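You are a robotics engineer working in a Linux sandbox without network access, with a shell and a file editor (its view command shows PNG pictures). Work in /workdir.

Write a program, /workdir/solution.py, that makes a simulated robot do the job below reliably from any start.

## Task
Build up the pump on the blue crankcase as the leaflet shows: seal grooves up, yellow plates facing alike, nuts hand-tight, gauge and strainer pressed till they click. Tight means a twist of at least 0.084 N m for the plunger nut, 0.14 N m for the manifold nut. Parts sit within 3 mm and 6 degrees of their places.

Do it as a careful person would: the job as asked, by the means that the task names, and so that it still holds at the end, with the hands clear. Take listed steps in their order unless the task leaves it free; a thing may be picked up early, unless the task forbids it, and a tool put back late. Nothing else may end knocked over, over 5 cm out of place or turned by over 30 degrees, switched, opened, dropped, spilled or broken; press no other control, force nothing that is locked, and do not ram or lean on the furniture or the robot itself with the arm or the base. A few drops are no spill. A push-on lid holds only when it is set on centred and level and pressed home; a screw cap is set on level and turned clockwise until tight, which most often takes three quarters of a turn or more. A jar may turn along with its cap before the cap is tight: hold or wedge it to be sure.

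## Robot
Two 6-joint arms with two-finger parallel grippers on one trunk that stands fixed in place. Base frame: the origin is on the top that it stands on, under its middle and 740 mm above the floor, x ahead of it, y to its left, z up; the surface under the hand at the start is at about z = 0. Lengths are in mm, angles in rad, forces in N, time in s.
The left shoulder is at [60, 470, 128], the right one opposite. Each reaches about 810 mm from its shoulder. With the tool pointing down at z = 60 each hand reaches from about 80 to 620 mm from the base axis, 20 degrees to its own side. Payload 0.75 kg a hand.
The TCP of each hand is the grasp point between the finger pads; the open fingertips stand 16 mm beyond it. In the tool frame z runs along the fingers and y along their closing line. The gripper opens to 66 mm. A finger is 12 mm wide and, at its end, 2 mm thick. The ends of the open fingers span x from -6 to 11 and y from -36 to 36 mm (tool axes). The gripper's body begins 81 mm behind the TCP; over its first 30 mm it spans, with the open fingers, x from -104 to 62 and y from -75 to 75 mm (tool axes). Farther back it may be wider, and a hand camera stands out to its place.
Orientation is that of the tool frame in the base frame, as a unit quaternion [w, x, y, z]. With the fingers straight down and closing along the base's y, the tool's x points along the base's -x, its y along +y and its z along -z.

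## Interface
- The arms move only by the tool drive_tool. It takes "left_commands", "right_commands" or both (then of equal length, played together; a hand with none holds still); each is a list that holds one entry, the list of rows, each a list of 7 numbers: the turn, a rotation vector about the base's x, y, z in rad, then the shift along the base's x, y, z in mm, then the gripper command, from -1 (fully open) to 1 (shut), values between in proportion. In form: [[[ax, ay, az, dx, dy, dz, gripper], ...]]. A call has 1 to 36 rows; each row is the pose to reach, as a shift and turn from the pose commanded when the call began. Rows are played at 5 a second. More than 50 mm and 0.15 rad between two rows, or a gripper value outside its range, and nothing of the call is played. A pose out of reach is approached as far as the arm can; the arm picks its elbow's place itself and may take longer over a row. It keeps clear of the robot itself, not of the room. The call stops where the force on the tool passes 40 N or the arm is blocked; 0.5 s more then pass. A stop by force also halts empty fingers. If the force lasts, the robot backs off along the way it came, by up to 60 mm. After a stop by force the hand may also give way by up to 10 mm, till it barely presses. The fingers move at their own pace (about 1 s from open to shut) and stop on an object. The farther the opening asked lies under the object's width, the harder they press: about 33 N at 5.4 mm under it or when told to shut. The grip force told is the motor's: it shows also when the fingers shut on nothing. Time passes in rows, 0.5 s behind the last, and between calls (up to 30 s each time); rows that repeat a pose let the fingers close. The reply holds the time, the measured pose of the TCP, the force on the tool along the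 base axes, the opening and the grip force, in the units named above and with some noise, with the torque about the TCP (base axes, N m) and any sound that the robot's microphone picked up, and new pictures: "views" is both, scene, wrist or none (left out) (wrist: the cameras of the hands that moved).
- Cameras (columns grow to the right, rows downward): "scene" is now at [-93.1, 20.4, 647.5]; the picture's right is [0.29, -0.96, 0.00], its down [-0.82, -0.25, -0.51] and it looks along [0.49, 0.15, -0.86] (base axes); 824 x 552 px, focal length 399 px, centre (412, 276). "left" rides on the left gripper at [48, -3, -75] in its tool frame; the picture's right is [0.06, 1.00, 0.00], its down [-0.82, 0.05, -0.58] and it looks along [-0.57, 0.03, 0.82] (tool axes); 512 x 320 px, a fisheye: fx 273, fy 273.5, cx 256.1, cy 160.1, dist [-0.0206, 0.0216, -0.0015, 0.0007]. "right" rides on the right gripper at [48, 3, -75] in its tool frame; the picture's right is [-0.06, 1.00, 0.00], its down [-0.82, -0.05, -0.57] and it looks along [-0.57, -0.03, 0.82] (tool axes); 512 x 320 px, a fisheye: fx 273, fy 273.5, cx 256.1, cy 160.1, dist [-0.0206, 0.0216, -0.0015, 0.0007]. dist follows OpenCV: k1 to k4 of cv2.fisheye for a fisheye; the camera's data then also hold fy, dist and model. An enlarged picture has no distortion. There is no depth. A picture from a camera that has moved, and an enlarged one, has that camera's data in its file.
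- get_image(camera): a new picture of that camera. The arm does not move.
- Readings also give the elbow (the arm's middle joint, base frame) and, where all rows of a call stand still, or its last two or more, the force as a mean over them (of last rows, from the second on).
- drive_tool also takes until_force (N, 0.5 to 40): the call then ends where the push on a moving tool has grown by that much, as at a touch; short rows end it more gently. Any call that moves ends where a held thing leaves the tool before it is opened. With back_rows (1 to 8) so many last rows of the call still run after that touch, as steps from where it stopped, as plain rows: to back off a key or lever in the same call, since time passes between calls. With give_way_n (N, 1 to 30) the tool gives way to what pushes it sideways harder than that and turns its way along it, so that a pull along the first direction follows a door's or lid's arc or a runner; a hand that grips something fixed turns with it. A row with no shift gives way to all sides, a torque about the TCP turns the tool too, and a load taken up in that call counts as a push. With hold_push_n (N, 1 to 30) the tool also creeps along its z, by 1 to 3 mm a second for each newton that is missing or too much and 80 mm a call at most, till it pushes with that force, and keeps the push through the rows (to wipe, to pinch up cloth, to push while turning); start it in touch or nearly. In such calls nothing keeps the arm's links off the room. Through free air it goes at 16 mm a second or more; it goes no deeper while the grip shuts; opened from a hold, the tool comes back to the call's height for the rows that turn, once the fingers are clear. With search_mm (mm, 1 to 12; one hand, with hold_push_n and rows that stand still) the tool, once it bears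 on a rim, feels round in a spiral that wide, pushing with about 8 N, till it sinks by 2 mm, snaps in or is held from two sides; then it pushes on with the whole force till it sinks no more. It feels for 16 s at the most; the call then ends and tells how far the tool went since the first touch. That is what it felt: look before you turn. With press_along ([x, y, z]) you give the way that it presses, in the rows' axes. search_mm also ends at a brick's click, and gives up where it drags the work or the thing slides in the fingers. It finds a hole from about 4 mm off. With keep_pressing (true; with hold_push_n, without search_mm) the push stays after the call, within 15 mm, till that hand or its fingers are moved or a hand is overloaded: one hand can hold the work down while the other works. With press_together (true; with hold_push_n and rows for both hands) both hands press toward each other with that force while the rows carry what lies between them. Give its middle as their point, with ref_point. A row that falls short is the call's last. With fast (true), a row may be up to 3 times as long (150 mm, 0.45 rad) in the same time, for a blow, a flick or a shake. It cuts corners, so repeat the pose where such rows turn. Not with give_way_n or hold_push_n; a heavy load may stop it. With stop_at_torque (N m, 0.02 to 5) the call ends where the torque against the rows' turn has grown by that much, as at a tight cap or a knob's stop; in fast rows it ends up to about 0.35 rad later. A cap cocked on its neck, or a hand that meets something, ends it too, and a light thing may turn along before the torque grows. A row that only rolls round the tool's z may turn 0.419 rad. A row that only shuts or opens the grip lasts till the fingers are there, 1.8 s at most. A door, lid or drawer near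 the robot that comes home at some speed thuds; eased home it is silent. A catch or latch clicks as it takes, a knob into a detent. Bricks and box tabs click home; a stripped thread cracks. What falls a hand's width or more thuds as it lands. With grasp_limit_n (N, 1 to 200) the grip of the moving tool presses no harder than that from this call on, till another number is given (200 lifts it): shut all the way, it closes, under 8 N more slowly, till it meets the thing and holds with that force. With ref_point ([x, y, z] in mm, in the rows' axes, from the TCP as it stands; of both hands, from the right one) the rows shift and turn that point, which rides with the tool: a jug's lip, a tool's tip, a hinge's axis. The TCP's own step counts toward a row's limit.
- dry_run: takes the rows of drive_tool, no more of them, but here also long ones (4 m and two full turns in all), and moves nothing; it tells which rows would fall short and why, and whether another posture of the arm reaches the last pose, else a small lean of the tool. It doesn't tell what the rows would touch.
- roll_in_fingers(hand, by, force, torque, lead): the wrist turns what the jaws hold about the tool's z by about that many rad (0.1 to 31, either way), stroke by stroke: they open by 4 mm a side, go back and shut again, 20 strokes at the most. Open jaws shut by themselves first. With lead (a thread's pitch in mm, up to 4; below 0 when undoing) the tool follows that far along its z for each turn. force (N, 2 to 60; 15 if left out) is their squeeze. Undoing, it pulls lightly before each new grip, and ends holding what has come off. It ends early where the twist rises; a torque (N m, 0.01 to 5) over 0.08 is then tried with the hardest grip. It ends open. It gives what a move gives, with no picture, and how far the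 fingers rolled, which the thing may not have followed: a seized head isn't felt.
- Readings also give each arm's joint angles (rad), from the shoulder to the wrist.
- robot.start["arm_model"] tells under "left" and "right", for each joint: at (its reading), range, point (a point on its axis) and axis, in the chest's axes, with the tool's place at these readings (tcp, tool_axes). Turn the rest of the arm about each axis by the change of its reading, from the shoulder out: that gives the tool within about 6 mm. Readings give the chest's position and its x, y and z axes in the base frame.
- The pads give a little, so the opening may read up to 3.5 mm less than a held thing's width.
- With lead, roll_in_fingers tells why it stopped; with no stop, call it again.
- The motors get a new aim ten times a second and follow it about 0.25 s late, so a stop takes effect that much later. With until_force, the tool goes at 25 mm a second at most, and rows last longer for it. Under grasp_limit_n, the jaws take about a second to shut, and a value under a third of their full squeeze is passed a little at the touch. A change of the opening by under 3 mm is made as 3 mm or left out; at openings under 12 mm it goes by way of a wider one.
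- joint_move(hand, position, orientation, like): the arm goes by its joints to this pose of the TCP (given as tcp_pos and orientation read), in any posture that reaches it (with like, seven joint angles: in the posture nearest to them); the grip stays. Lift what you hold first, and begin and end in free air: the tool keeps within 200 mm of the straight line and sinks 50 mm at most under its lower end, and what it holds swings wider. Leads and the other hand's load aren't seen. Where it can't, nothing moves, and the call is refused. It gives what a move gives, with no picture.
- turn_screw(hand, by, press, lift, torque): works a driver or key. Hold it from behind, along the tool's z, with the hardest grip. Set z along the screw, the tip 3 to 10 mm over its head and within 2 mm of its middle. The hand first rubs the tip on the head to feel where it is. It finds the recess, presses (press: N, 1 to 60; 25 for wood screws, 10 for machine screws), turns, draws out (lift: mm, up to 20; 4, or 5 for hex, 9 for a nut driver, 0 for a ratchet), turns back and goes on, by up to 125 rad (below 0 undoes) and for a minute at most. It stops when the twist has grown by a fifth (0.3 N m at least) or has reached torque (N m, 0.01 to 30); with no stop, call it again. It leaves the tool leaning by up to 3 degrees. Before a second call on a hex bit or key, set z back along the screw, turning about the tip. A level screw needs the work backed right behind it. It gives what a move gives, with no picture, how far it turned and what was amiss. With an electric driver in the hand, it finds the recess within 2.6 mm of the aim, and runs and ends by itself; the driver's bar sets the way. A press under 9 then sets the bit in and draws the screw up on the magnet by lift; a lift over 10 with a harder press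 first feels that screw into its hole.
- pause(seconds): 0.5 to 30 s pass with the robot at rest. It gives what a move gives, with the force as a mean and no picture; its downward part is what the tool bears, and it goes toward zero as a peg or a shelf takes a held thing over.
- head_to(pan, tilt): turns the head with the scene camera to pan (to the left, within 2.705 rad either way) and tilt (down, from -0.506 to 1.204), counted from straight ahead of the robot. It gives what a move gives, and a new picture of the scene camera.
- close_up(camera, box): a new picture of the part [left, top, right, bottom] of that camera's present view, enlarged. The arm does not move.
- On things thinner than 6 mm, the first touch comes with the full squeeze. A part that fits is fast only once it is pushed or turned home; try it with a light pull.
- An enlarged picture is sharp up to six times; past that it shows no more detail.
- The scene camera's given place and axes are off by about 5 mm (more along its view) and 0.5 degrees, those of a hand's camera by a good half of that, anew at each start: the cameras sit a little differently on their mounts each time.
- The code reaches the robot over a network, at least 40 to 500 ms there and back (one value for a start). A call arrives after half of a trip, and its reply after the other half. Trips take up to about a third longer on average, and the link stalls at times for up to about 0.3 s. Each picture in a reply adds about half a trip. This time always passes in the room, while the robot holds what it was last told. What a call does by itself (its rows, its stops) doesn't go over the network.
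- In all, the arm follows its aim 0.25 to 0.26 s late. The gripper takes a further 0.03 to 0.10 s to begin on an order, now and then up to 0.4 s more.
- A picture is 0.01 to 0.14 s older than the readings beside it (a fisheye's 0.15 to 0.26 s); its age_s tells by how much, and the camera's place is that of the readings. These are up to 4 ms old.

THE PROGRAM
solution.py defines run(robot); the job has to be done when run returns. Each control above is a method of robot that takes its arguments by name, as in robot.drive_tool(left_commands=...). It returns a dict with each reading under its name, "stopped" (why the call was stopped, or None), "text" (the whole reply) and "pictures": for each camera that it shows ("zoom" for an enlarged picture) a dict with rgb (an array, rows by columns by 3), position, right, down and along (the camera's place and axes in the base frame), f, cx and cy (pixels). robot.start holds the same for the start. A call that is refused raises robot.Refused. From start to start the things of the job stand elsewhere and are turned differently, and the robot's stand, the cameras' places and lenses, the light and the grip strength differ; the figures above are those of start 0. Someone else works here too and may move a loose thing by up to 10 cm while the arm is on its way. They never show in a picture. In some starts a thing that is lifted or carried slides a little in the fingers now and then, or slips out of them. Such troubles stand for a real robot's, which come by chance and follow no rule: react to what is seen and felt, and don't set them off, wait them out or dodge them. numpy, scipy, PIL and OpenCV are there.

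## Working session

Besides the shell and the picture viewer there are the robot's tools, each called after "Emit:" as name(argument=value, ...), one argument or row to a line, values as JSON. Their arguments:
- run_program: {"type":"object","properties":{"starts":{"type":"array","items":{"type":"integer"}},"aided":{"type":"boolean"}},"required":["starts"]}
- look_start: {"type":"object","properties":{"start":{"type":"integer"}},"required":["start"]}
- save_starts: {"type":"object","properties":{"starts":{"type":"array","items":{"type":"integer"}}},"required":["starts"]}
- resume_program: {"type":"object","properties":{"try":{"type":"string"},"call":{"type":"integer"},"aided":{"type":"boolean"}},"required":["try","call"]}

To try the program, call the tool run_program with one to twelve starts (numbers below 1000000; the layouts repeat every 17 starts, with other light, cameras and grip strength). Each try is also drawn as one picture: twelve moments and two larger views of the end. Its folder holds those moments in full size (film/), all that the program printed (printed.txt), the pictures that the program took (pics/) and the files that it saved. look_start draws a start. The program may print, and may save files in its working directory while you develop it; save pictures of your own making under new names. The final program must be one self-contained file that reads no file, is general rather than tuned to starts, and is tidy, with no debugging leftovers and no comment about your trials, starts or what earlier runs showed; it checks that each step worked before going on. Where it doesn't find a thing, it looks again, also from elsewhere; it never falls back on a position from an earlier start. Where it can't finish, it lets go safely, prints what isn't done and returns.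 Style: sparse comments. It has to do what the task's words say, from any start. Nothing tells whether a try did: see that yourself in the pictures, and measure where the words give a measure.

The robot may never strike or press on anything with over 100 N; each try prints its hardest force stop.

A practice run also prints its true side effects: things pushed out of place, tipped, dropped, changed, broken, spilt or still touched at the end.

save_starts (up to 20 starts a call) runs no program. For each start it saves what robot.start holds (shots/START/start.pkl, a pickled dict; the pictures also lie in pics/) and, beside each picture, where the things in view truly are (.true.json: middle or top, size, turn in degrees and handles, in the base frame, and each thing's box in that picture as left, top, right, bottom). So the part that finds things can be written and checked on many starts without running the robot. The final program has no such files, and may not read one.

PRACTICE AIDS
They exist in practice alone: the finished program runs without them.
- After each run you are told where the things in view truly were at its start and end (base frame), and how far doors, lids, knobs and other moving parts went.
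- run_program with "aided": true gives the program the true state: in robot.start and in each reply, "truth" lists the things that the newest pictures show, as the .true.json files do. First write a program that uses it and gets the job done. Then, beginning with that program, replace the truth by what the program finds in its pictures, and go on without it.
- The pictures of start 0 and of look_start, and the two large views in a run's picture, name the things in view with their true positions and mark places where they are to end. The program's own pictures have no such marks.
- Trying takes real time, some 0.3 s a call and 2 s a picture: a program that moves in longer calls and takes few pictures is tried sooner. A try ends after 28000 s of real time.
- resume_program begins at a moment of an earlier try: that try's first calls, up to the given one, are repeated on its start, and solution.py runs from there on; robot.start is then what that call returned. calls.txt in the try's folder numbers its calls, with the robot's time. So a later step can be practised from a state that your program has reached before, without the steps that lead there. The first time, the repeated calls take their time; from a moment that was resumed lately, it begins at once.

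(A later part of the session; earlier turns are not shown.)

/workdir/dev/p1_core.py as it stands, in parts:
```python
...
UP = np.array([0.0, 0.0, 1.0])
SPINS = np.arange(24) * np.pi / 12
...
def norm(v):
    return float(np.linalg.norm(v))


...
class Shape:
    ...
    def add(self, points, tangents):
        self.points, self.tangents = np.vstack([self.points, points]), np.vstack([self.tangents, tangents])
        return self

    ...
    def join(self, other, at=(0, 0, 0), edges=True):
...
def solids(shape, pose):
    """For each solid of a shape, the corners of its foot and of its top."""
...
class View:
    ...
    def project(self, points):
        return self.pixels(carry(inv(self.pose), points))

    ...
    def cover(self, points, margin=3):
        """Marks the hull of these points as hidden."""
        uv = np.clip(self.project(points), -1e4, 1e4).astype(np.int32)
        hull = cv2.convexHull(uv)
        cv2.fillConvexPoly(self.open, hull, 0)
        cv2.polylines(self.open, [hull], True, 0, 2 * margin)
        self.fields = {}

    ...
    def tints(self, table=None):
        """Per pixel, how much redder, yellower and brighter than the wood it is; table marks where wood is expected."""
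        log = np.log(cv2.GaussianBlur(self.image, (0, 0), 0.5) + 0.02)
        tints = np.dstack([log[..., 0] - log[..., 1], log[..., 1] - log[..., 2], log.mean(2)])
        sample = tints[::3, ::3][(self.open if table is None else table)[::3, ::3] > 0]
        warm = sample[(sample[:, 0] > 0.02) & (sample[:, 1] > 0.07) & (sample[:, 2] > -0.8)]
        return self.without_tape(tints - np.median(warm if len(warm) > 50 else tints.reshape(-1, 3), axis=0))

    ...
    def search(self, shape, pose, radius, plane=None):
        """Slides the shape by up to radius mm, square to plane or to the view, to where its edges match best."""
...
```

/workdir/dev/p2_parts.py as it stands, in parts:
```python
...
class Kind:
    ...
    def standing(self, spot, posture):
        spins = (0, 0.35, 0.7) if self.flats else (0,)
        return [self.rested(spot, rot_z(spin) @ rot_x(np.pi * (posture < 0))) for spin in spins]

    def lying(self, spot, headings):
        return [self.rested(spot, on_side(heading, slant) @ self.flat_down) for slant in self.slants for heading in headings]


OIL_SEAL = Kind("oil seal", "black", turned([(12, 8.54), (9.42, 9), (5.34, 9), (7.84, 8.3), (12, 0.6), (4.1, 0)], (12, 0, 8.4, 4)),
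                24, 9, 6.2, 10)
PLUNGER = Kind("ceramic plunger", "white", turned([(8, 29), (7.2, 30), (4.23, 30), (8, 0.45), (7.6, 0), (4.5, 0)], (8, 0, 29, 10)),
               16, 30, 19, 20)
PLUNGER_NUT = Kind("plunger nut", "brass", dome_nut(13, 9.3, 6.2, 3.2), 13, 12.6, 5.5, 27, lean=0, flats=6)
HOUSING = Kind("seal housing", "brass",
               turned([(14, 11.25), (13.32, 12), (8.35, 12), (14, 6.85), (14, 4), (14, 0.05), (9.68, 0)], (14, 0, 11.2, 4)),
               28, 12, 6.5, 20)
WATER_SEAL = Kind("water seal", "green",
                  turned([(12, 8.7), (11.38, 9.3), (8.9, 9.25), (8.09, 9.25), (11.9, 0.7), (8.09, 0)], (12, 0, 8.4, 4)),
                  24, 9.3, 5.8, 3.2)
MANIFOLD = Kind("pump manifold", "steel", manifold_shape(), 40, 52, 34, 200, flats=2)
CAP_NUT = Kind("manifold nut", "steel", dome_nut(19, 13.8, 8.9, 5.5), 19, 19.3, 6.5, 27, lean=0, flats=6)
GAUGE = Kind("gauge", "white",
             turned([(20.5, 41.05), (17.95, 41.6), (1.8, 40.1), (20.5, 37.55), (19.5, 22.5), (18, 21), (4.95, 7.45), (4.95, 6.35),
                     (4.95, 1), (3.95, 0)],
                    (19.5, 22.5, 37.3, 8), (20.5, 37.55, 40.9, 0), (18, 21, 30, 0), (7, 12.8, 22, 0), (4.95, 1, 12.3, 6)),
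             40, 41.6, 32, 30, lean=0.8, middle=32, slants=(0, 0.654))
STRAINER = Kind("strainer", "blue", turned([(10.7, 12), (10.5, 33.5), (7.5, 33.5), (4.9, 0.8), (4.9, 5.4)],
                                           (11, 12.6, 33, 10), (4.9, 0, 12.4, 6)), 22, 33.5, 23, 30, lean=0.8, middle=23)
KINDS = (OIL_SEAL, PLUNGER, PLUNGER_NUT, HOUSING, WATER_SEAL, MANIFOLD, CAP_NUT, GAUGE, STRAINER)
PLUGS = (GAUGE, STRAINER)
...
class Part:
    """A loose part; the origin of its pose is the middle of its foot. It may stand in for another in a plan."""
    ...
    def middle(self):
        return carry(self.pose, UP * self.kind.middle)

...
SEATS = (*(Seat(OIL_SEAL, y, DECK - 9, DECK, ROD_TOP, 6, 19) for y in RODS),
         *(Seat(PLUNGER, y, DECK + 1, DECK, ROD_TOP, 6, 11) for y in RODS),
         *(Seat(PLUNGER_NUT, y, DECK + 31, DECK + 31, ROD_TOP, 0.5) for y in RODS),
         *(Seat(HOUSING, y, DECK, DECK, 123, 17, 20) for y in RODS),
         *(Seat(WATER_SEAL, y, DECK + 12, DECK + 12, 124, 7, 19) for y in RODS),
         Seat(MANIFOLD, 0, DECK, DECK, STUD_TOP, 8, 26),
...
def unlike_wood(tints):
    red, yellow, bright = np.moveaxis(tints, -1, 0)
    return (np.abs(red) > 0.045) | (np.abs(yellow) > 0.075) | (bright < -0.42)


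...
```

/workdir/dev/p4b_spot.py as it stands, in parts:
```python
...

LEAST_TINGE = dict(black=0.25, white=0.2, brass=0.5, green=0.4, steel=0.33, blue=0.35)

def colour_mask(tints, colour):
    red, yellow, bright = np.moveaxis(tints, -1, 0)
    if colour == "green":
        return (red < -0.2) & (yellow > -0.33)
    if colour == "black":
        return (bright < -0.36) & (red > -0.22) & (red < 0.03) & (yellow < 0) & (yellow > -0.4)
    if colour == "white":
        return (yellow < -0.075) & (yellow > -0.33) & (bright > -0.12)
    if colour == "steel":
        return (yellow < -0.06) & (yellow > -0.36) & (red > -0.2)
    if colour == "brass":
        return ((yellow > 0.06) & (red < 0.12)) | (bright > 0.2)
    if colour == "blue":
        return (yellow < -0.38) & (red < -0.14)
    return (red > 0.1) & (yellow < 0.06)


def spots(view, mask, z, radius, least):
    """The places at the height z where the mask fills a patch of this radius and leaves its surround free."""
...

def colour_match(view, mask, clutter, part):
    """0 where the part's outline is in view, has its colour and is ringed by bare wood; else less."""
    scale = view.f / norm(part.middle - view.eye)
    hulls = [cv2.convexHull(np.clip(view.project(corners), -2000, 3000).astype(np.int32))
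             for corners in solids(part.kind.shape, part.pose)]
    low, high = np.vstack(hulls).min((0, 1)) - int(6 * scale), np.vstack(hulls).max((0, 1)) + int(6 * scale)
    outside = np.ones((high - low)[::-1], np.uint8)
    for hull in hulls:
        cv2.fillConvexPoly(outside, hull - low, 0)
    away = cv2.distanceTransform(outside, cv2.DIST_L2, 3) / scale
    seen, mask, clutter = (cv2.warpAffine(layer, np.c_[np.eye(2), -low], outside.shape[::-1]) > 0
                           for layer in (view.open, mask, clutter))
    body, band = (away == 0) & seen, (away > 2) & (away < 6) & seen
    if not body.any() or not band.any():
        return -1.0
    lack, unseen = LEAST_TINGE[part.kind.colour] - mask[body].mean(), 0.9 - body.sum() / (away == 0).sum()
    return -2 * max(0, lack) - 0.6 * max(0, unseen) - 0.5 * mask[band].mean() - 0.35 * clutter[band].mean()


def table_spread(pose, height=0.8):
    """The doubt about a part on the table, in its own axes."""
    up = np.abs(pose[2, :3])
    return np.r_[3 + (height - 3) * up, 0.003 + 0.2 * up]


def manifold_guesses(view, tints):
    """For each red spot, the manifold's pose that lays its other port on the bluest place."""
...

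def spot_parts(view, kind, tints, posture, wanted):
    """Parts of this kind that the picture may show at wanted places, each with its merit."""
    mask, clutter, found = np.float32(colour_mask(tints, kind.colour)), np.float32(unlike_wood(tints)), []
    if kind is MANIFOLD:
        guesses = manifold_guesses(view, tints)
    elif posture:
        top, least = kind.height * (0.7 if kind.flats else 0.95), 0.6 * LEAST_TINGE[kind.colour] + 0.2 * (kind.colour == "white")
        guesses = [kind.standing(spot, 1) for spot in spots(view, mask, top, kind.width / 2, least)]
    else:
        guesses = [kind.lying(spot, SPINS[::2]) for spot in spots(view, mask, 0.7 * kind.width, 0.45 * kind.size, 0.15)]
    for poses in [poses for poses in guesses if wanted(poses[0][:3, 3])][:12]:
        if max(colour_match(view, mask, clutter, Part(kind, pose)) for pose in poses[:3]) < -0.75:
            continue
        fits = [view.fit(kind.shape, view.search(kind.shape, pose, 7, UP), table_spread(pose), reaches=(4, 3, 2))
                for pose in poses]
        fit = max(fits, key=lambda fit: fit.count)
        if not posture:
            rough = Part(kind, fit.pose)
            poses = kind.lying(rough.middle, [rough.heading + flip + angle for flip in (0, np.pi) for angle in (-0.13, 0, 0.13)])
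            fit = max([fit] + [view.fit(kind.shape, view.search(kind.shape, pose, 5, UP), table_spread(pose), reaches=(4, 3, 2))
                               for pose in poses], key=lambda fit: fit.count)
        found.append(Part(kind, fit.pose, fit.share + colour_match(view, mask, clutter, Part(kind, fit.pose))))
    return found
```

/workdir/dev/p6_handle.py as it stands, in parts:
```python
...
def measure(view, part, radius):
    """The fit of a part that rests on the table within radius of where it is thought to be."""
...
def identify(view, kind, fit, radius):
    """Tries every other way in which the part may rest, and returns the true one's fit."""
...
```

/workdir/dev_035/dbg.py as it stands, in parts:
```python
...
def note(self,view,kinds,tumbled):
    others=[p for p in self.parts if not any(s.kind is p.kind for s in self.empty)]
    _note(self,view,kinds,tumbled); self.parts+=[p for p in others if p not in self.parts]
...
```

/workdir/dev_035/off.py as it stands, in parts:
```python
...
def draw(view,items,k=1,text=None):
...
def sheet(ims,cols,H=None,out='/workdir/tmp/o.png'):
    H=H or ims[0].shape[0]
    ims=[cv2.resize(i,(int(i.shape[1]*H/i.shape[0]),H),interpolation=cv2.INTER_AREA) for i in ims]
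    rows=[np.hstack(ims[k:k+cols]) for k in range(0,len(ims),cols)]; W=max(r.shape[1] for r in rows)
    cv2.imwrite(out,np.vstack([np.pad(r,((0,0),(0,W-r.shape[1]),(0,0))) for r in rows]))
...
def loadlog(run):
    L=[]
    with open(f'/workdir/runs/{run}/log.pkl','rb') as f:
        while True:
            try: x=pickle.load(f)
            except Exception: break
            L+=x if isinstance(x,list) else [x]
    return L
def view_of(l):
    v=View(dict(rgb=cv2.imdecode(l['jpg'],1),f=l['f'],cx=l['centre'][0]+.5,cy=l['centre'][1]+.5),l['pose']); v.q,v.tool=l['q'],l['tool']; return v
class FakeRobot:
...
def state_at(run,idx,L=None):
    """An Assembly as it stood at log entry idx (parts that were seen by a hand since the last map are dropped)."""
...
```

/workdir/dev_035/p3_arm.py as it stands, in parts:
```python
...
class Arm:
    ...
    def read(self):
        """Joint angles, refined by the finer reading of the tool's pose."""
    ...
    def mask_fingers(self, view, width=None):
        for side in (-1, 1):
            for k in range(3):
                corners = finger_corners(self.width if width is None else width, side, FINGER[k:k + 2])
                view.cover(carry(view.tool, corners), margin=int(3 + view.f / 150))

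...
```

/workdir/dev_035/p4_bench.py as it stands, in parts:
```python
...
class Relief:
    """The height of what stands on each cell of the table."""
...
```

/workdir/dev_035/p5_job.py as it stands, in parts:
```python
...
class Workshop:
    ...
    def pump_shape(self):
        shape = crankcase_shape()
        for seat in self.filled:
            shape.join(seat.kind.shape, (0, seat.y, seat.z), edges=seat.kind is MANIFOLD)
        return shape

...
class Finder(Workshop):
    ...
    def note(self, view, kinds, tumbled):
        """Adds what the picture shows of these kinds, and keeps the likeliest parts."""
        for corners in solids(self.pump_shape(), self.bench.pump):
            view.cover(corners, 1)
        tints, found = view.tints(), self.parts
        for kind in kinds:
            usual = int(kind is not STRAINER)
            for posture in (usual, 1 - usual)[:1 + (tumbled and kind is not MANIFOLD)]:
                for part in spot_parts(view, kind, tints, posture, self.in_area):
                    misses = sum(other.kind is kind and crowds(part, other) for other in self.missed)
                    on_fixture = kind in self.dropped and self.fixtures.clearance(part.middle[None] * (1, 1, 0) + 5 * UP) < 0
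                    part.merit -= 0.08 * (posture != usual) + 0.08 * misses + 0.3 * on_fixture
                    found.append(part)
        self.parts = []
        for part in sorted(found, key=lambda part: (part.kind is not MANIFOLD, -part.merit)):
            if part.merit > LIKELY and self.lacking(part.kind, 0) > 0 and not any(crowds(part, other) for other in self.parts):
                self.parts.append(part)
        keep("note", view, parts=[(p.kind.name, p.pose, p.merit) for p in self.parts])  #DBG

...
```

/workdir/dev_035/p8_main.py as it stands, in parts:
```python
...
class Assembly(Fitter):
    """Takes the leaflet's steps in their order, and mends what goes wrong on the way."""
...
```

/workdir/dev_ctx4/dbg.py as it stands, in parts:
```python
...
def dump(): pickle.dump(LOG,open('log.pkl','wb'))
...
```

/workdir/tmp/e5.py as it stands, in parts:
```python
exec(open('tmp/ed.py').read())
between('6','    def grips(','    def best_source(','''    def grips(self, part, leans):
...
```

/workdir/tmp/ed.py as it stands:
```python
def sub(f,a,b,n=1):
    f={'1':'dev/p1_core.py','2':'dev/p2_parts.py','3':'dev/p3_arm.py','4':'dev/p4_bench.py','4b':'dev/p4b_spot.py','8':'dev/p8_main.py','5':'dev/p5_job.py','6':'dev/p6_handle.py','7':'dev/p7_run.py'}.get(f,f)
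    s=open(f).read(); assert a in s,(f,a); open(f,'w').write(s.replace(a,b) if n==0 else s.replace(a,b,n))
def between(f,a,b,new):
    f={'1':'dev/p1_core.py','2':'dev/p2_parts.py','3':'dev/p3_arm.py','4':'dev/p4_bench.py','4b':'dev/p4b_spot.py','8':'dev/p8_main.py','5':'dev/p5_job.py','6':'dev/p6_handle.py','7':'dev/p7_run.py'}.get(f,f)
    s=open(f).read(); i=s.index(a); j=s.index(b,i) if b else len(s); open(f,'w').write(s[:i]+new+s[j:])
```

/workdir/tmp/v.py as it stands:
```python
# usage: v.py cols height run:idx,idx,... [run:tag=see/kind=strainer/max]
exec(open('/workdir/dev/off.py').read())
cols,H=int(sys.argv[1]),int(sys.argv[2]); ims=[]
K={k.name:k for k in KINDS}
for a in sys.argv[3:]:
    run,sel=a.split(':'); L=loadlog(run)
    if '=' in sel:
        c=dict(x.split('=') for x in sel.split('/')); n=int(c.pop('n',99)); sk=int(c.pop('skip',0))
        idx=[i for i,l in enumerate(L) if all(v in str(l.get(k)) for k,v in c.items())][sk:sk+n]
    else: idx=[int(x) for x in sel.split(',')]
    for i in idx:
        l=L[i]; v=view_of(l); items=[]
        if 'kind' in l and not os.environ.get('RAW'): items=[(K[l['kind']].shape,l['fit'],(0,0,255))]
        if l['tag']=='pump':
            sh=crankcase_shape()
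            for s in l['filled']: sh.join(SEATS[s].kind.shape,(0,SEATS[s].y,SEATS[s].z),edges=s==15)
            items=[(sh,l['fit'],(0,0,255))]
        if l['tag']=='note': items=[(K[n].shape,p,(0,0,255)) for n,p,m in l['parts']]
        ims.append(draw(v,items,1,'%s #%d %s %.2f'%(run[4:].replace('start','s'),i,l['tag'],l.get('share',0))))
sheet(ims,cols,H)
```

View /workdir/tmp/o.png

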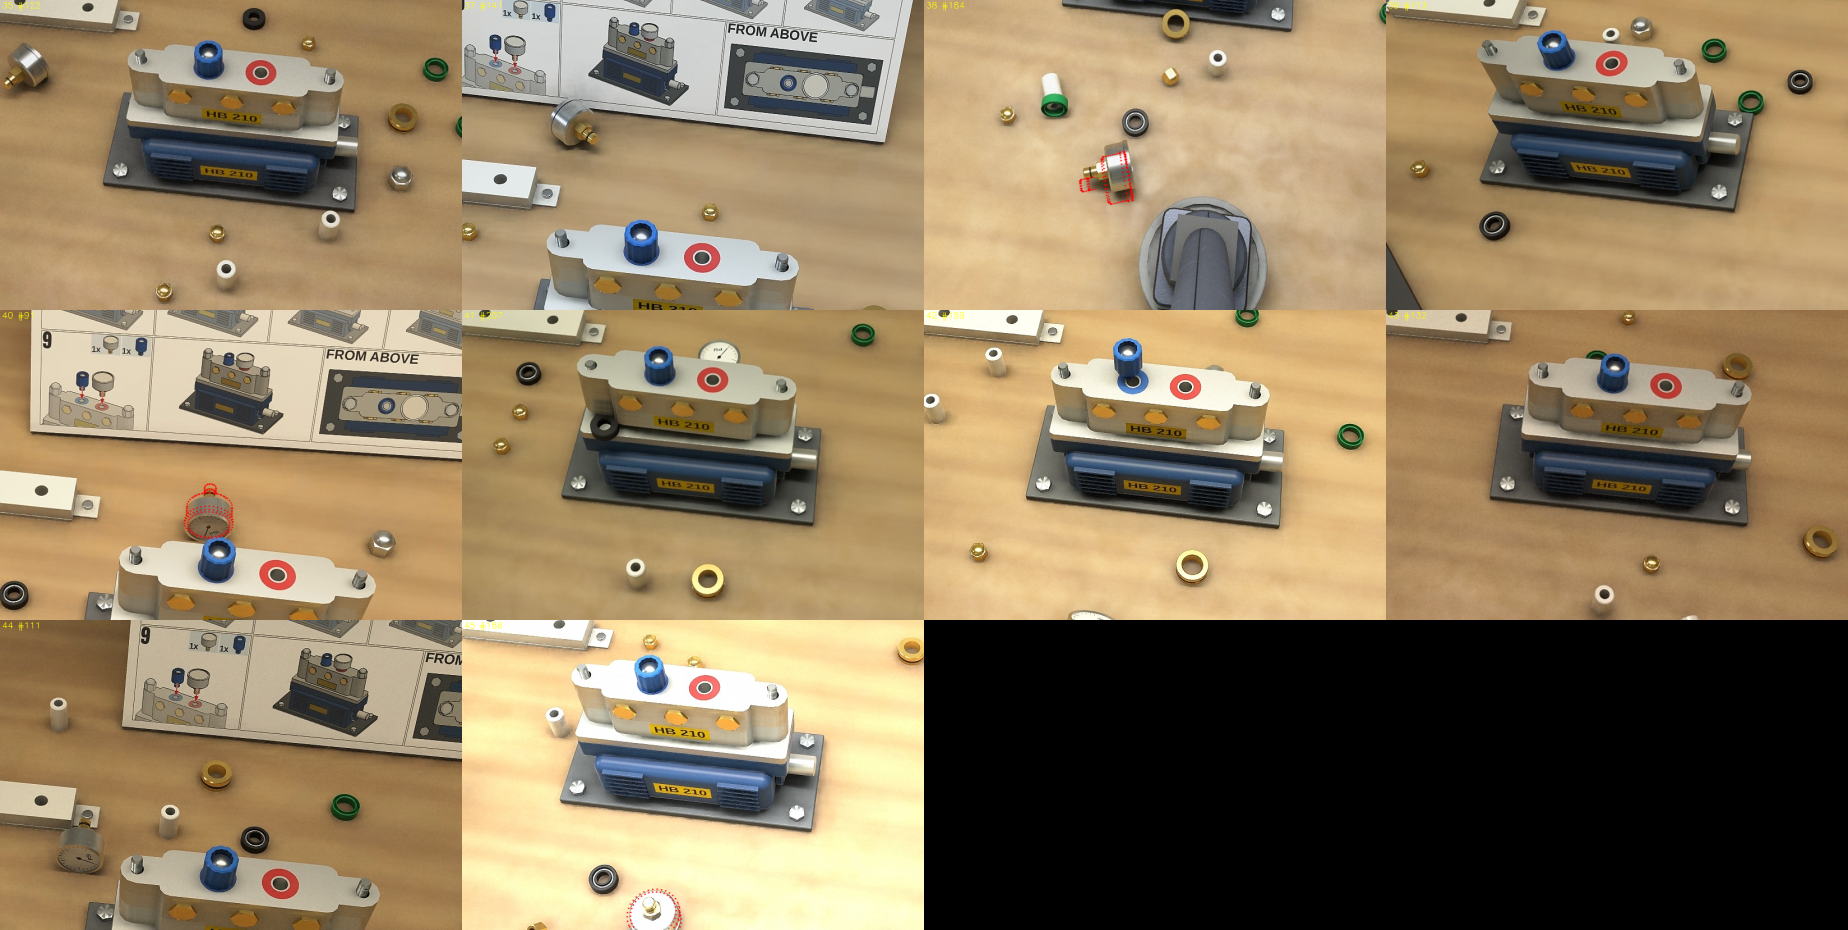

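```bash
cd /workdir; python - <<'E'
exec(open('tmp/ed.py').read())
between('4b','def spot_parts','zzzz','') if False else None
s=open('dev/p4b_spot.py').read(); i=s.index('def spot_parts'); 
s=s[:i]+'''def spot_parts(view, kind, tints, posture, wanted):
    """Parts of this kind that the picture may show at wanted places, each with its merit."""
    colour = "chrome" if kind is GAUGE and posture < 1 else kind.colour
    mask, clutter, found = np.float32(colour_mask(tints, colour)), np.float32(unlike_wood(tints)), []
    if kind is MANIFOLD:
        guesses = manifold_guesses(view, tints)
    elif posture:
        top = kind.height * (0.5 if posture < 0 else 0.7 if kind.flats else 0.95)
        least = 0.6 * LEAST_TINGE[colour] + 0.2 * (colour == "white")
        guesses = [kind.standing(spot, posture) for spot in spots(view, mask, top, kind.width / 2, least)]
    else:
        guesses = [kind.lying(spot, SPINS[::2]) for spot in spots(view, mask, 0.7 * kind.width, 0.45 * kind.size, 0.15)]

    def best(poses, radius):
        return max((view.fit(kind.shape, view.search(kind.shape, pose, radius, UP), table_spread(pose), reaches=(4, 3, 2))
                    for pose in poses), key=lambda fit: fit.count)

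    def match(pose):
        return colour_match(view, mask, clutter, Part(kind, pose), LEAST_TINGE[colour])

    for poses in [poses for poses in guesses if wanted(poses[0][:3, 3])][:12]:
        if max(match(pose) for pose in poses[:3]) > -0.75:
            fit = best(poses, 18 if colour == "chrome" else 7)
            if not posture:
                rough = Part(kind, fit.pose)
                fit = best(kind.lying(rough.middle, rough.heading + np.add.outer((0, np.pi), (-0.13, 0, 0.13)).ravel()), 5)
            found.append(Part(kind, fit.pose, fit.share + match(fit.pose)))
    return found
'''
open('dev/p4b_spot.py','w').write(s)
sub('4b',"def colour_match(view, mask, clutter, part):","def colour_match(view, mask, clutter, part, least):")
sub('4b',"LEAST_TINGE[part.kind.colour] - mask[body].mean()","least - mask[body].mean()")
sub('4b',"steel=0.33, blue=0.35)","steel=0.33, blue=0.35, chrome=0.25)")
sub('4b','''    if colour == "brass":
        return ((yellow > 0.06) & (red < 0.12)) | (bright > 0.2)''','''    if colour == "chrome":
        return ((yellow < -0.045) & (yellow > -0.36) & (red > -0.2)) | (np.abs(bright + 0.05) > 0.3)
    if colour == "brass":
        return ((yellow > 0.06) & (red < 0.12) & (red > -0.15)) | (bright > 0.2)''')
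sub('5','''            for posture in (usual, 1 - usual)[:1 + (tumbled and kind is not MANIFOLD)]:''','''            for posture in (usual,) if not tumbled or kind is MANIFOLD else (1, 0, -1) if kind in PLUGS else (1, 0):''')
E
cat > tmp/i.py <<'E'
exec(open('/workdir/dev/off.py').read())
ims=[]
for s in map(int,sys.argv[2:]):
    L=loadlog('035_start%d'%s); kind={k.name:k for k in KINDS}[sys.argv[1]]; idx=[i for i,l in enumerate(L) if l['tag']=='note' and l['victim']==kind.name][:12]
    if not idx: continue
    job=state_at('035_start%d'%s,idx[0],L); job.filled=[SEATS[15]]*(kind in PLUGS); job.empty=[x for x in SEATS if x.kind is kind][:1]; job.parts=[]; job.dropped={kind}
    job.fixtures=Relief(np.float32([l for l in L if l['tag']=='wide'][1]['heights'])); best=None; t0=time.time()
    for i in idx:
        v=view_of(L[i]); job.parts=[]
        if v.q is not None: job.arms[0].mask_fingers(v,66)
        job.note(v,[kind],True)
        for p in job.parts:
            print(s,i,'hand' if v.q is not None else 'head',p.middle.round(),'z %.2f'%p.pose[2,2],'merit %.2f'%p.merit)
            if best is None or p.merit>best[0].merit: best=(p,v,i)
    if best:
        p,v,i=best; ims.append(cv2.getRectSubPix(draw(v,[(kind.shape,p.pose,(0,0,255))],2),(310,310),tuple(2*v.project(p.middle))))
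    print('  t',round(time.time()-t0))
pickle.dump(ims,open('tmp/i%s.pkl'%sys.argv[2],'wb'))
E
export OMP_NUM_THREADS=1 OPENBLAS_NUM_THREADS=1; python tmp/i.py gauge 35 37 38 39 40 > tmp/d0.txt & python tmp/i.py gauge 41 42 43 44 45 > tmp/d1.txt; wait; cat tmp/d0.txt tmp/d1.txt; python -c "
exec(open('/workdir/dev/off.py').read())
sheet(pickle.load(open('tmp/i35.pkl','rb'))+pickle.load(open('tmp/i41.pkl','rb')),5,310)"
```

```text
35 122 head [337. 262.  21.] z -0.00 merit 0.51
35 123 head [337. 262.  21.] z -0.00 merit 0.55
35 127 head [337. 262.  21.] z 0.00 merit 0.65
35 133 hand [337. 244.  32.] z 1.00 merit 0.55
  t 62
37 151 hand [490. 165.  21.] z 0.00 merit 0.62
  t 56
38 184 head [73. 80. 20.] z -0.00 merit 0.62
  t 57
39 122 hand [343. 281.  32.] z 1.00 merit 0.62
  t 52
40 91 head [402. -30.  20.] z 0.00 merit 0.63
40 92 head [402. -30.  20.] z 0.00 merit 0.58
40 102 hand [402. -31.  20.] z 0.00 merit 0.71
  t 64
41 207 head [369.  90.  32.] z 1.00 merit 0.54
41 216 hand [370.  91.  32.] z 1.00 merit 0.94
  t 56
42 160 head [102.  83.  23.] z 0.61 merit 0.64
  t 62
  t 56
44 120 hand [366.  73.  20.] z 0.00 merit 0.57
44 122 hand [366.  66.  21.] z 0.00 merit 0.59
  t 59
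45 187 head [130. 159.  10.] z -1.00 merit 0.55
  t 55
```

View /workdir/tmp/o.png

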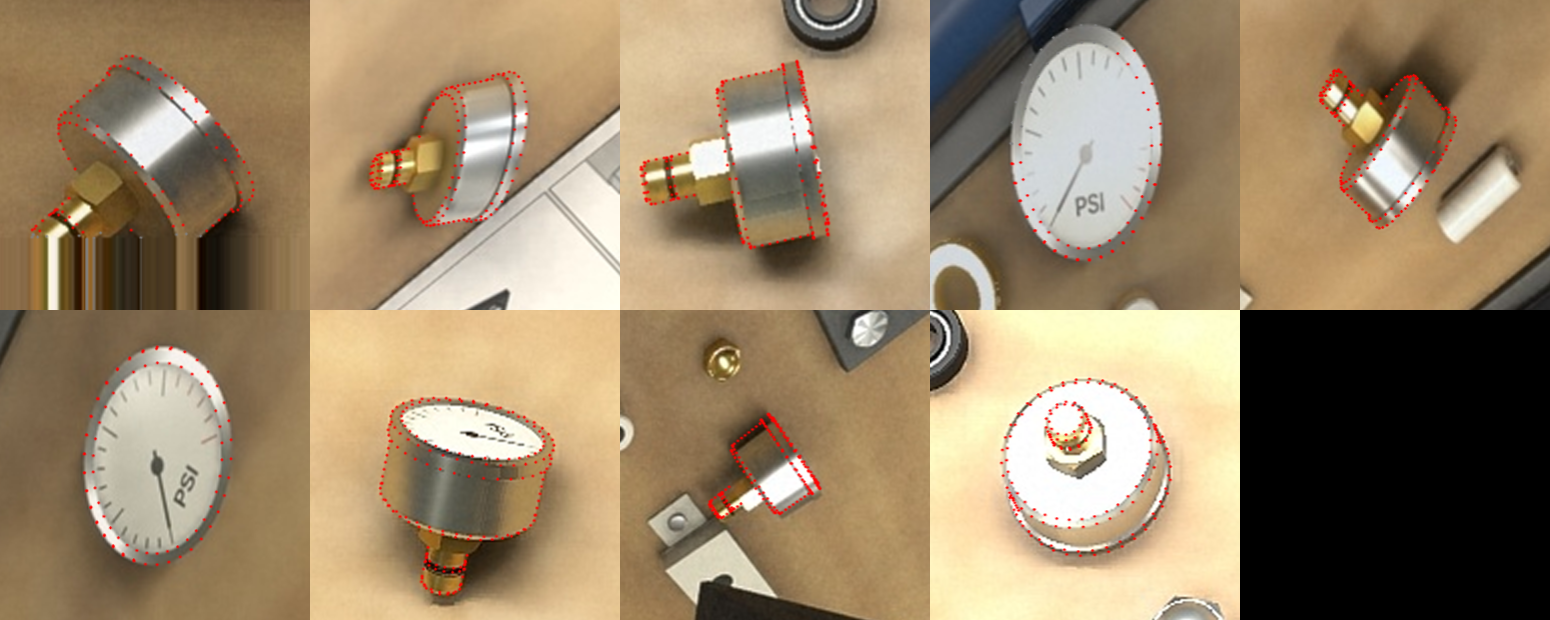

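```bash
cd /workdir; cat > tmp/j.py <<'E'
# regression of survey detection on logged tiles: best merits per kind, and the best surplus (false) one
exec(open('/workdir/dev/off.py').read())
for run in sys.argv[2:]:
    L=loadlog(run); W=[i for i,l in enumerate(L) if l['tag']=='wide']; job=state_at(run,W[1],L); old=job.parts; job.parts=[]; out=[]
    for kind in [k for k in KINDS if any(w in k.name for w in sys.argv[1].split(','))]:
        found=[]
        for l in L[:W[1]]:
            if l['tag']=='note':
                v=view_of(l)
                if v.q is not None: job.arms[0].mask_fingers(v,66)
                for c in solids(job.pump_shape(),job.bench.pump): v.cover(c,1)
                found+=spot_parts(v,kind,v.tints(),int(kind is not STRAINER),job.in_area)
        true=[p for p in old if p.kind is kind]
        m=[max([q.merit for q in found if norm((q.middle-p.middle)[:2])<15],default=0) for p in true]
        f=max([q.merit for q in found if all(norm((q.middle-p.middle)[:2])>=15 for p in true)],default=0)
        out.append(kind.name[:9]+' '+' '.join('%.2f(%.2f)'%(a,p.merit) for a,p in zip(m,true))+' F%.2f'%f)
    print(run[4:],' | '.join(out),flush=True)
E
export OMP_NUM_THREADS=1 OPENBLAS_NUM_THREADS=1; python tmp/j.py gauge,strainer,housing,ceramic 034_start{17,18,19,20,21,22,23,24,25,26,27,31} > tmp/d0.txt & python tmp/j.py gauge,strainer,housing,ceramic 035_start{34,35,36,37,38,39,40,41,42,43,44,45} > tmp/d1.txt; wait; cat tmp/d0.txt tmp/d1.txt; grep -A6 "PLAN gauge" runs/035_start43/say.txt | head -5; grep "INJ" runs/035_start43/say.txt | tail -2; python tmp/v.py 5 250 035_start43:132,133,134,135,136,137,138,139,140,141,142,143,144,145,146
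```

```text
start17 ceramic p 0.85(0.79) 0.77(0.76) 0.88(0.63) F0.53 | seal hous 0.94(0.95) 0.91(0.92) 0.87(0.87) F0.22 | gauge 0.74(0.85) F0.08 | strainer 0.86(0.88) F-0.11
start18 ceramic p 0.83(0.83) 0.90(0.83) 0.79(0.78) F0.51 | seal hous 0.89(0.94) 0.92(0.92) 0.91(0.91) F0.28 | gauge 0.80(0.80) F0.03 | strainer 0.86(0.88) F-0.05
start19 ceramic p 0.88(0.89) 0.85(0.85) 0.74(0.75) F0.43 | seal hous 0.94(0.95) 0.93(0.94) 0.89(0.89) F0.32 | gauge 0.74(0.77) F0.08 | strainer 0.91(0.91) F-0.04
start20 ceramic p 0.71(0.72) 0.72(0.71) 0.69(0.71) F0.48 | seal hous 0.96(0.95) 0.92(0.92) 0.65(0.65) F0.22 | gauge 0.61(0.70) F0.03 | strainer 0.85(0.76) F-0.49
start21 ceramic p 0.88(0.82) 0.79(0.80) 0.77(0.77) F0.48 | seal hous 0.92(0.93) 0.91(0.92) 0.83(0.86) F0.27 | gauge 0.78(0.77) F0.10 | strainer 0.94(0.82) F-0.19
start22 ceramic p 0.78(0.82) 0.81(0.82) 0.80(0.80) F0.68 | seal hous 0.98(0.99) 0.95(0.96) 0.75(0.76) F0.35 | gauge 0.66(0.73) F0.05 | strainer 0.92(0.93) F0.00
start23 ceramic p 0.73(0.79) 0.84(0.76) 0.73(0.73) F0.50 | seal hous 0.90(0.93) 0.86(0.87) 0.75(0.80) F0.41 | gauge 0.87(0.74) F0.28 | strainer 0.95(0.96) F-0.00
start24 ceramic p 0.90(0.82) 0.86(0.81) 0.74(0.73) F0.50 | seal hous 0.99(0.99) 0.96(0.97) 0.94(0.94) F0.29 | gauge 0.91(0.75) F0.14 | strainer 0.57(0.89) F0.07
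start25 ceramic p 0.89(0.90) 0.84(0.84) 0.82(0.82) F0.74 | seal hous 0.98(0.99) 0.87(0.89) 0.60(0.61) F0.31 | gauge 0.85(0.84) F0.17 | strainer 1.00(1.00) F0.27
start26 ceramic p 0.84(0.84) 0.74(0.73) 0.69(0.70) F0.56 | seal hous 0.95(0.95) 0.91(0.94) 0.90(0.91) F0.28 | gauge 0.75(0.83) F0.19 | strainer 0.99(0.97) F0.00
start27 ceramic p 0.88(0.89) 0.86(0.86) 0.84(0.85) F0.68 | seal hous 0.93(0.91) 0.88(0.88) 0.85(0.87) F0.37 | gauge 0.59(0.60) F0.17 | strainer 0.95(0.95) F0.10
start31 ceramic p 0.74(0.73) 0.68(0.70) 0.61(0.64) F0.58 | seal hous 0.89(0.88) 0.84(0.87) 0.80(0.81) F0.33 | gauge 0.58(0.73) F-0.00 | strainer 0.91(0.94) F0.06
start34 ceramic p 0.83(0.80) 0.74(0.68) 0.83(0.63) F0.80 | seal hous 0.93(0.95) 0.93(0.94) F0.42 | gauge 0.93(0.71) F0.16 | strainer 0.95(0.86) F0.06
start35 ceramic p 0.82(0.77) 0.77(0.76) 0.73(0.72) F0.49 | seal hous 0.90(0.90) 0.90(0.90) 0.86(0.89) F0.27 | gauge 0.79(0.73) F0.06 | strainer 0.87(0.87) F0.07
start36 ceramic p 0.85(0.84) 0.84(0.84) 0.83(0.82) F0.49 | seal hous 0.98(0.98) 0.94(0.97) 0.90(0.90) F0.28 | gauge 0.72(0.77) F0.11 | strainer 0.90(0.92) F-0.29
start37 ceramic p 0.85(0.85) 0.72(0.72) 0.60(0.60) F0.59 | seal hous 0.97(0.97) 0.94(0.94) 0.82(0.65) F0.41 | gauge 0.80(0.71) F0.22 | strainer 0.94(0.87) F0.02
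start38 ceramic p 0.97(0.75) 0.99(0.67) 0.98(0.64) F0.80 | seal hous 0.91(0.92) 0.81(0.85) 0.73(0.74) F0.50 | gauge 0.80(0.89) F0.68 | strainer 0.94(0.78) F-0.33
start39 ceramic p 0.81(0.80) 0.75(0.78) 0.80(0.75) F0.77 | seal hous 0.94(0.97) 0.92(0.93) 0.76(0.77) F0.28 | gauge 0.68(0.62) F0.05 | strainer 0.90(0.88) F0.00
start40 ceramic p 0.79(0.83) 0.82(0.79) 0.78(0.78) F0.48 | seal hous 0.93(0.95) 0.88(0.89) 0.70(0.69) F0.31 | gauge 0.78(0.72) F0.14 | strainer 0.99(0.99) F0.03
start41 ceramic p 0.83(0.80) 0.86(0.75) 0.68(0.68) F0.46 | seal hous 0.86(0.89) 0.87(0.88) 0.87(0.86) F0.28 | gauge 0.91(0.70) F0.16 | strainer 0.56(0.55) F0.09
start42 ceramic p 0.84(0.84) 0.96(0.83) 0.95(0.76) F0.79 | seal hous 0.87(0.86) 0.63(0.82) F0.43 | gauge 0.90(0.75) F0.21 | strainer 1.00(1.00) F0.23
start43 ceramic p 0.85(0.79) 0.80(0.67) 0.82(0.67) F0.68 | seal hous 0.88(0.89) 0.87(0.87) 0.80(0.86) F0.37 | gauge 0.98(0.97) F0.19 | strainer 0.97(0.93) F-0.20
start44 ceramic p 0.92(0.92) 0.87(0.88) 0.85(0.84) F0.40 | seal hous 0.96(0.95) 0.87(0.90) 0.84(0.86) F0.32 | gauge 0.68(0.66) F0.26 | strainer 0.98(0.96) F0.07
start45 ceramic p 0.88(0.83) 0.81(0.79) 0.75(0.77) F0.63 | seal hous 0.94(0.95) 0.90(0.91) 0.81(0.82) F0.24 | gauge 0.92(0.69) F0.38 | strainer 0.96(0.83) F0.00
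PLAN gauge [147.3  228.07  22.61] -> -21 left lean 0.4 merit 11.585 bold 0 t 1406.0 [wall 1313 cpu 161]
PLAN gauge [147.3  228.07  22.61] -> -21 left lean 0.4 merit 11.585 bold 0 t 1406.0 [wall 1317 cpu 162]
      #130 see
  see gauge [143.07 224.86   0.24] moved [-4.22 -3.21  0.13] 0.903
      #131 see
INJECTED drop at [257.02 -40.05 221.79]
INJECTED drop at [ 451.21 -290.72  193.63]
```

View /workdir/tmp/o.png

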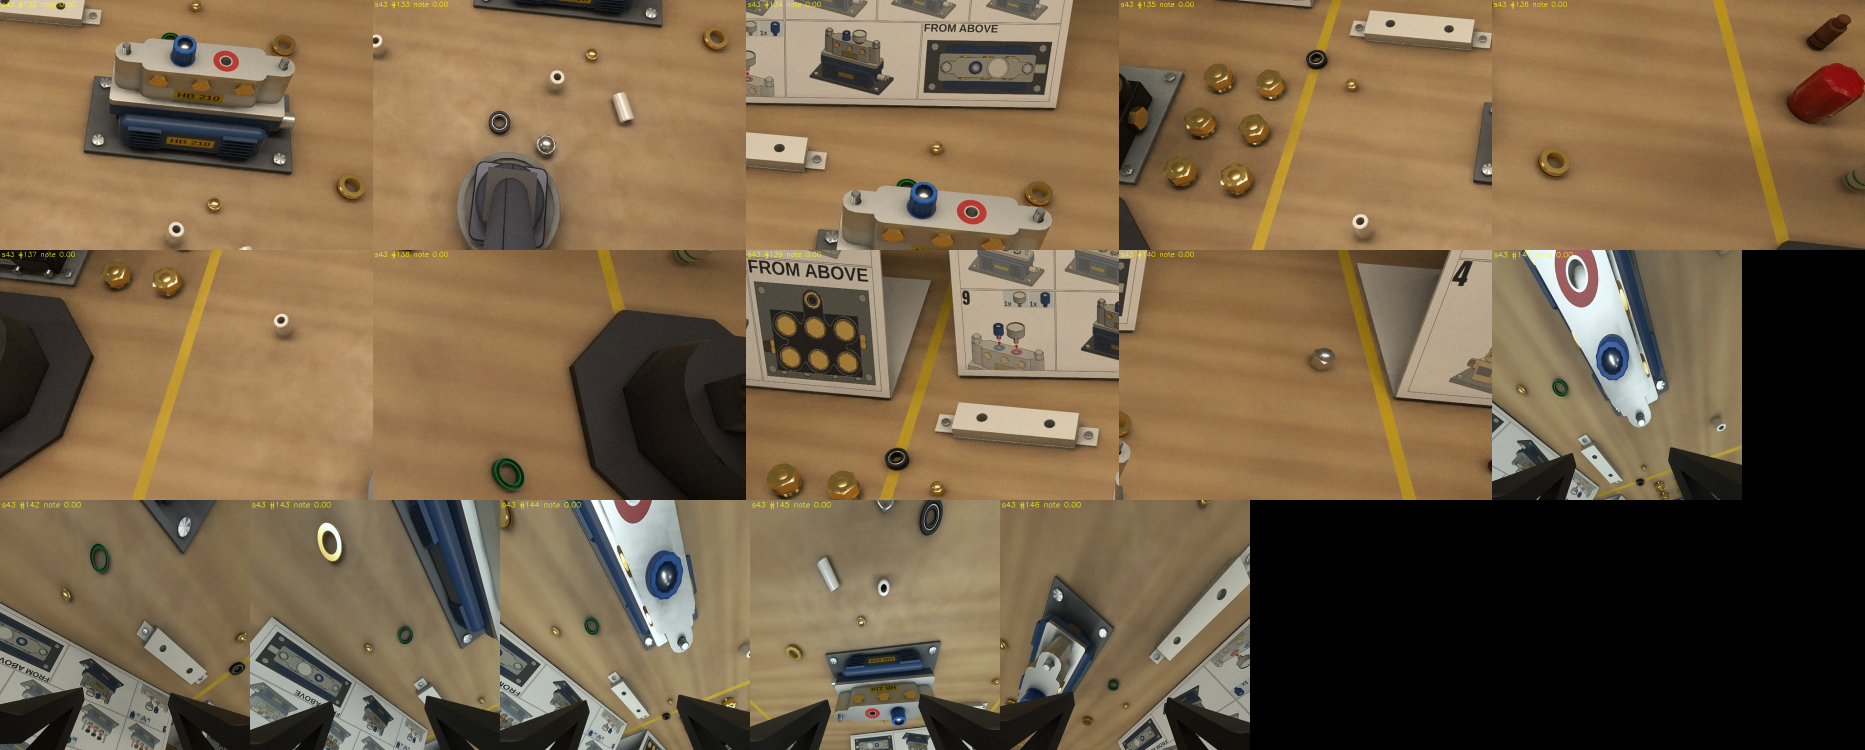

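```bash
cd /workdir; cat > tmp/j2.py <<'E'
exec(open('/workdir/dev/off.py').read())
ims=[]
for a in sys.argv[1:]:
    run,w,what=a.split(':')
    L=loadlog(run); W=[i for i,l in enumerate(L) if l['tag']=='wide']; job=state_at(run,W[1],L); old=job.parts
    kind=[k for k in KINDS if w in k.name][0]; found=[]
    for i,l in enumerate(L[:W[1]]):
        if l['tag']=='note':
            v=view_of(l)
            if v.q is not None: job.arms[0].mask_fingers(v,66)
            for c in solids(job.pump_shape(),job.bench.pump): v.cover(c,1)
            found+=[(p,v,i) for p in spot_parts(v,kind,v.tints(),int(kind is not STRAINER),job.in_area)]
    true=[p for p in old if p.kind is kind]
    p,v,i=max([f for f in found if all(norm((f[0].middle-t.middle)[:2])>=15 for t in true)==(what=='F')],key=lambda f:f[0].merit)
    o=min(old,key=lambda o:norm(o.middle-p.middle)); print(a,i,p.middle,round(p.merit,2),'nearest',o.kind.name,round(o.merit,2),round(norm((o.middle-p.middle)[:2])))
    ims.append(cv2.getRectSubPix(draw(v,[(kind.shape,p.pose,(0,0,255))],2),(250,250),tuple(2*v.project(p.middle))))
sheet(ims,7,250)
E
python tmp/j2.py 035_start34:ceramic:F 035_start38:ceramic:F 035_start42:ceramic:F 035_start39:ceramic:F 034_start25:ceramic:F 034_start22:ceramic:F 034_start27:ceramic:F 035_start38:gauge:F 034_start24:strainer:T 035_start41:strainer:T 034_start31:gauge:T 034_start27:gauge:T 034_start20:gauge:T 034_start25:housing:T; grep -h "SURVEY" runs/035_start{34,42}/say.txt | sed 's/.*lacking/lacking/'
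```

```text
035_start34:ceramic:F 27 [373.61  10.41  14.99] 0.8 nearest manifold nut 0.9 5
035_start38:ceramic:F 28 [ 352.22 -177.36   14.99] 0.8 nearest manifold nut 0.8 7
035_start42:ceramic:F 26 [372.89  11.67  14.88] 0.79 nearest manifold nut 0.87 8
035_start39:ceramic:F 26 [410.5  259.82  14.93] 0.77 nearest manifold nut 0.88 4
034_start25:ceramic:F 26 [375.29  12.81  14.88] 0.74 nearest manifold nut 0.86 7
034_start22:ceramic:F 26 [402.65 262.59  14.94] 0.68 nearest manifold nut 0.9 4
034_start27:ceramic:F 28 [ 350.18 -262.18   15.01] 0.68 nearest manifold nut 0.77 8
035_start38:gauge:F 28 [417.93 164.52  31.75] 0.68 nearest ceramic plunger 0.64 116
034_start24:strainer:T 0 [321.02 235.57  10.54] 0.57 nearest strainer 0.89 1
035_start41:strainer:T 0 [318.26 231.07  10.54] 0.56 nearest strainer 0.55 0
034_start31:gauge:T 4 [384.02 471.26  32.05] 0.58 nearest gauge 0.73 4
034_start27:gauge:T 26 [413.6   82.25  32.03] 0.59 nearest gauge 0.6 5
034_start20:gauge:T 2 [464.72 137.    32.06] 0.61 nearest gauge 0.7 4
034_start25:housing:T 0 [170.8   17.5    5.98] 0.98 nearest seal housing 0.99 0
lacking [('seal housing', np.int64(1))] 158.7
lacking [('seal housing', np.int64(1))] 163.1
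```

View /workdir/tmp/o.png

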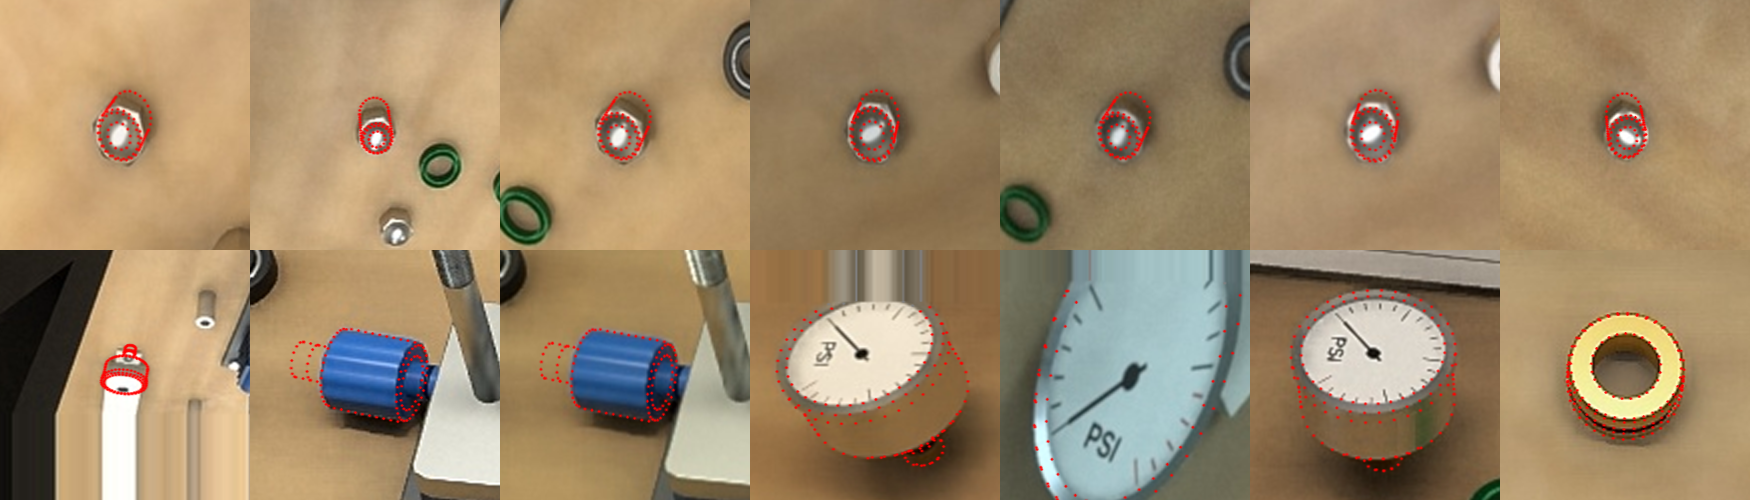

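```bash
cd /workdir; cat > tmp/l.py <<'E'
exec(open('/workdir/dev/off.py').read())
S=pickle.load(open('tmp/sees.pkl','rb')); K={k.name:k for k in KINDS}; job=Assembly(FakeRobot(2))
def run(true,asked,step,posture=1):
    out=[]
    for l in [l for l in S if l['kind']==true.name and l['share']>.5 and (true is STRAINER or l['fit'][2,2]>.9)][::step]:
        v=view_of(l); job.arms[0].mask_fingers(v,l['width'])
        T=l['fit'] if true is asked else asked.standing(l['fit'][:3,3],1)[0] if posture else asked.lying(l['fit'][:3,3],[1.])[0]
        f=measure(v,Part(asked,T),10)
        if not posture: f=identify(v,asked,f,14)
        out.append(f.share)
    print(true.name,'as',asked.name,len(out),np.percentile(out,[0,5,50,95,100]),flush=True)
if sys.argv[1]=='0':
    for k in KINDS:
        if k is not MANIFOLD: run(k,k,3)
else:
    for a,b in((CAP_NUT,PLUNGER),(PLUNGER,CAP_NUT),(HOUSING,PLUNGER_NUT),(PLUNGER_NUT,HOUSING),(PLUNGER_NUT,CAP_NUT),(CAP_NUT,PLUNGER_NUT),(OIL_SEAL,CAP_NUT),(HOUSING,WATER_SEAL)): run(a,b,8)
    run(CAP_NUT,PLUNGER,12,0); run(PLUNGER,CAP_NUT,12,0)
E
export OMP_NUM_THREADS=1 OPENBLAS_NUM_THREADS=1; python tmp/l.py 0 > tmp/d0.txt & python tmp/l.py 1 > tmp/d1.txt; wait; cat tmp/d0.txt tmp/d1.txt
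```

```text
oil seal as oil seal 39 [0.63 0.64 0.8  0.9  0.96]
ceramic plunger as ceramic plunger 37 [0.66 0.72 0.81 0.89 0.92]
plunger nut as plunger nut 42 [0.6  0.62 0.71 0.8  0.83]
seal housing as seal housing 48 [0.69 0.75 0.84 0.9  0.94]
water seal as water seal 40 [0.76 0.79 0.85 0.91 0.94]
manifold nut as manifold nut 36 [0.49 0.59 0.68 0.76 0.79]
gauge as gauge 14 [0.66 0.67 0.79 0.87 0.89]
strainer as strainer 25 [0.52 0.52 0.66 0.81 0.85]
manifold nut as ceramic plunger 14 [0.28 0.29 0.38 0.49 0.54]
ceramic plunger as manifold nut 14 [0.28 0.34 0.43 0.48 0.5 ]
seal housing as plunger nut 18 [0.31 0.32 0.38 0.46 0.52]
plunger nut as seal housing 16 [0.09 0.11 0.16 0.29 0.29]
plunger nut as manifold nut 16 [0.18 0.19 0.2  0.26 0.27]
manifold nut as plunger nut 14 [0.34 0.35 0.4  0.43 0.45]
oil seal as manifold nut 15 [0.4  0.4  0.48 0.52 0.53]
seal housing as water seal 18 [0.24 0.26 0.31 0.36 0.36]
manifold nut as ceramic plunger 9 [0.2  0.21 0.26 0.51 0.51]
ceramic plunger as manifold nut 10 [0.17 0.19 0.42 0.48 0.48]
```

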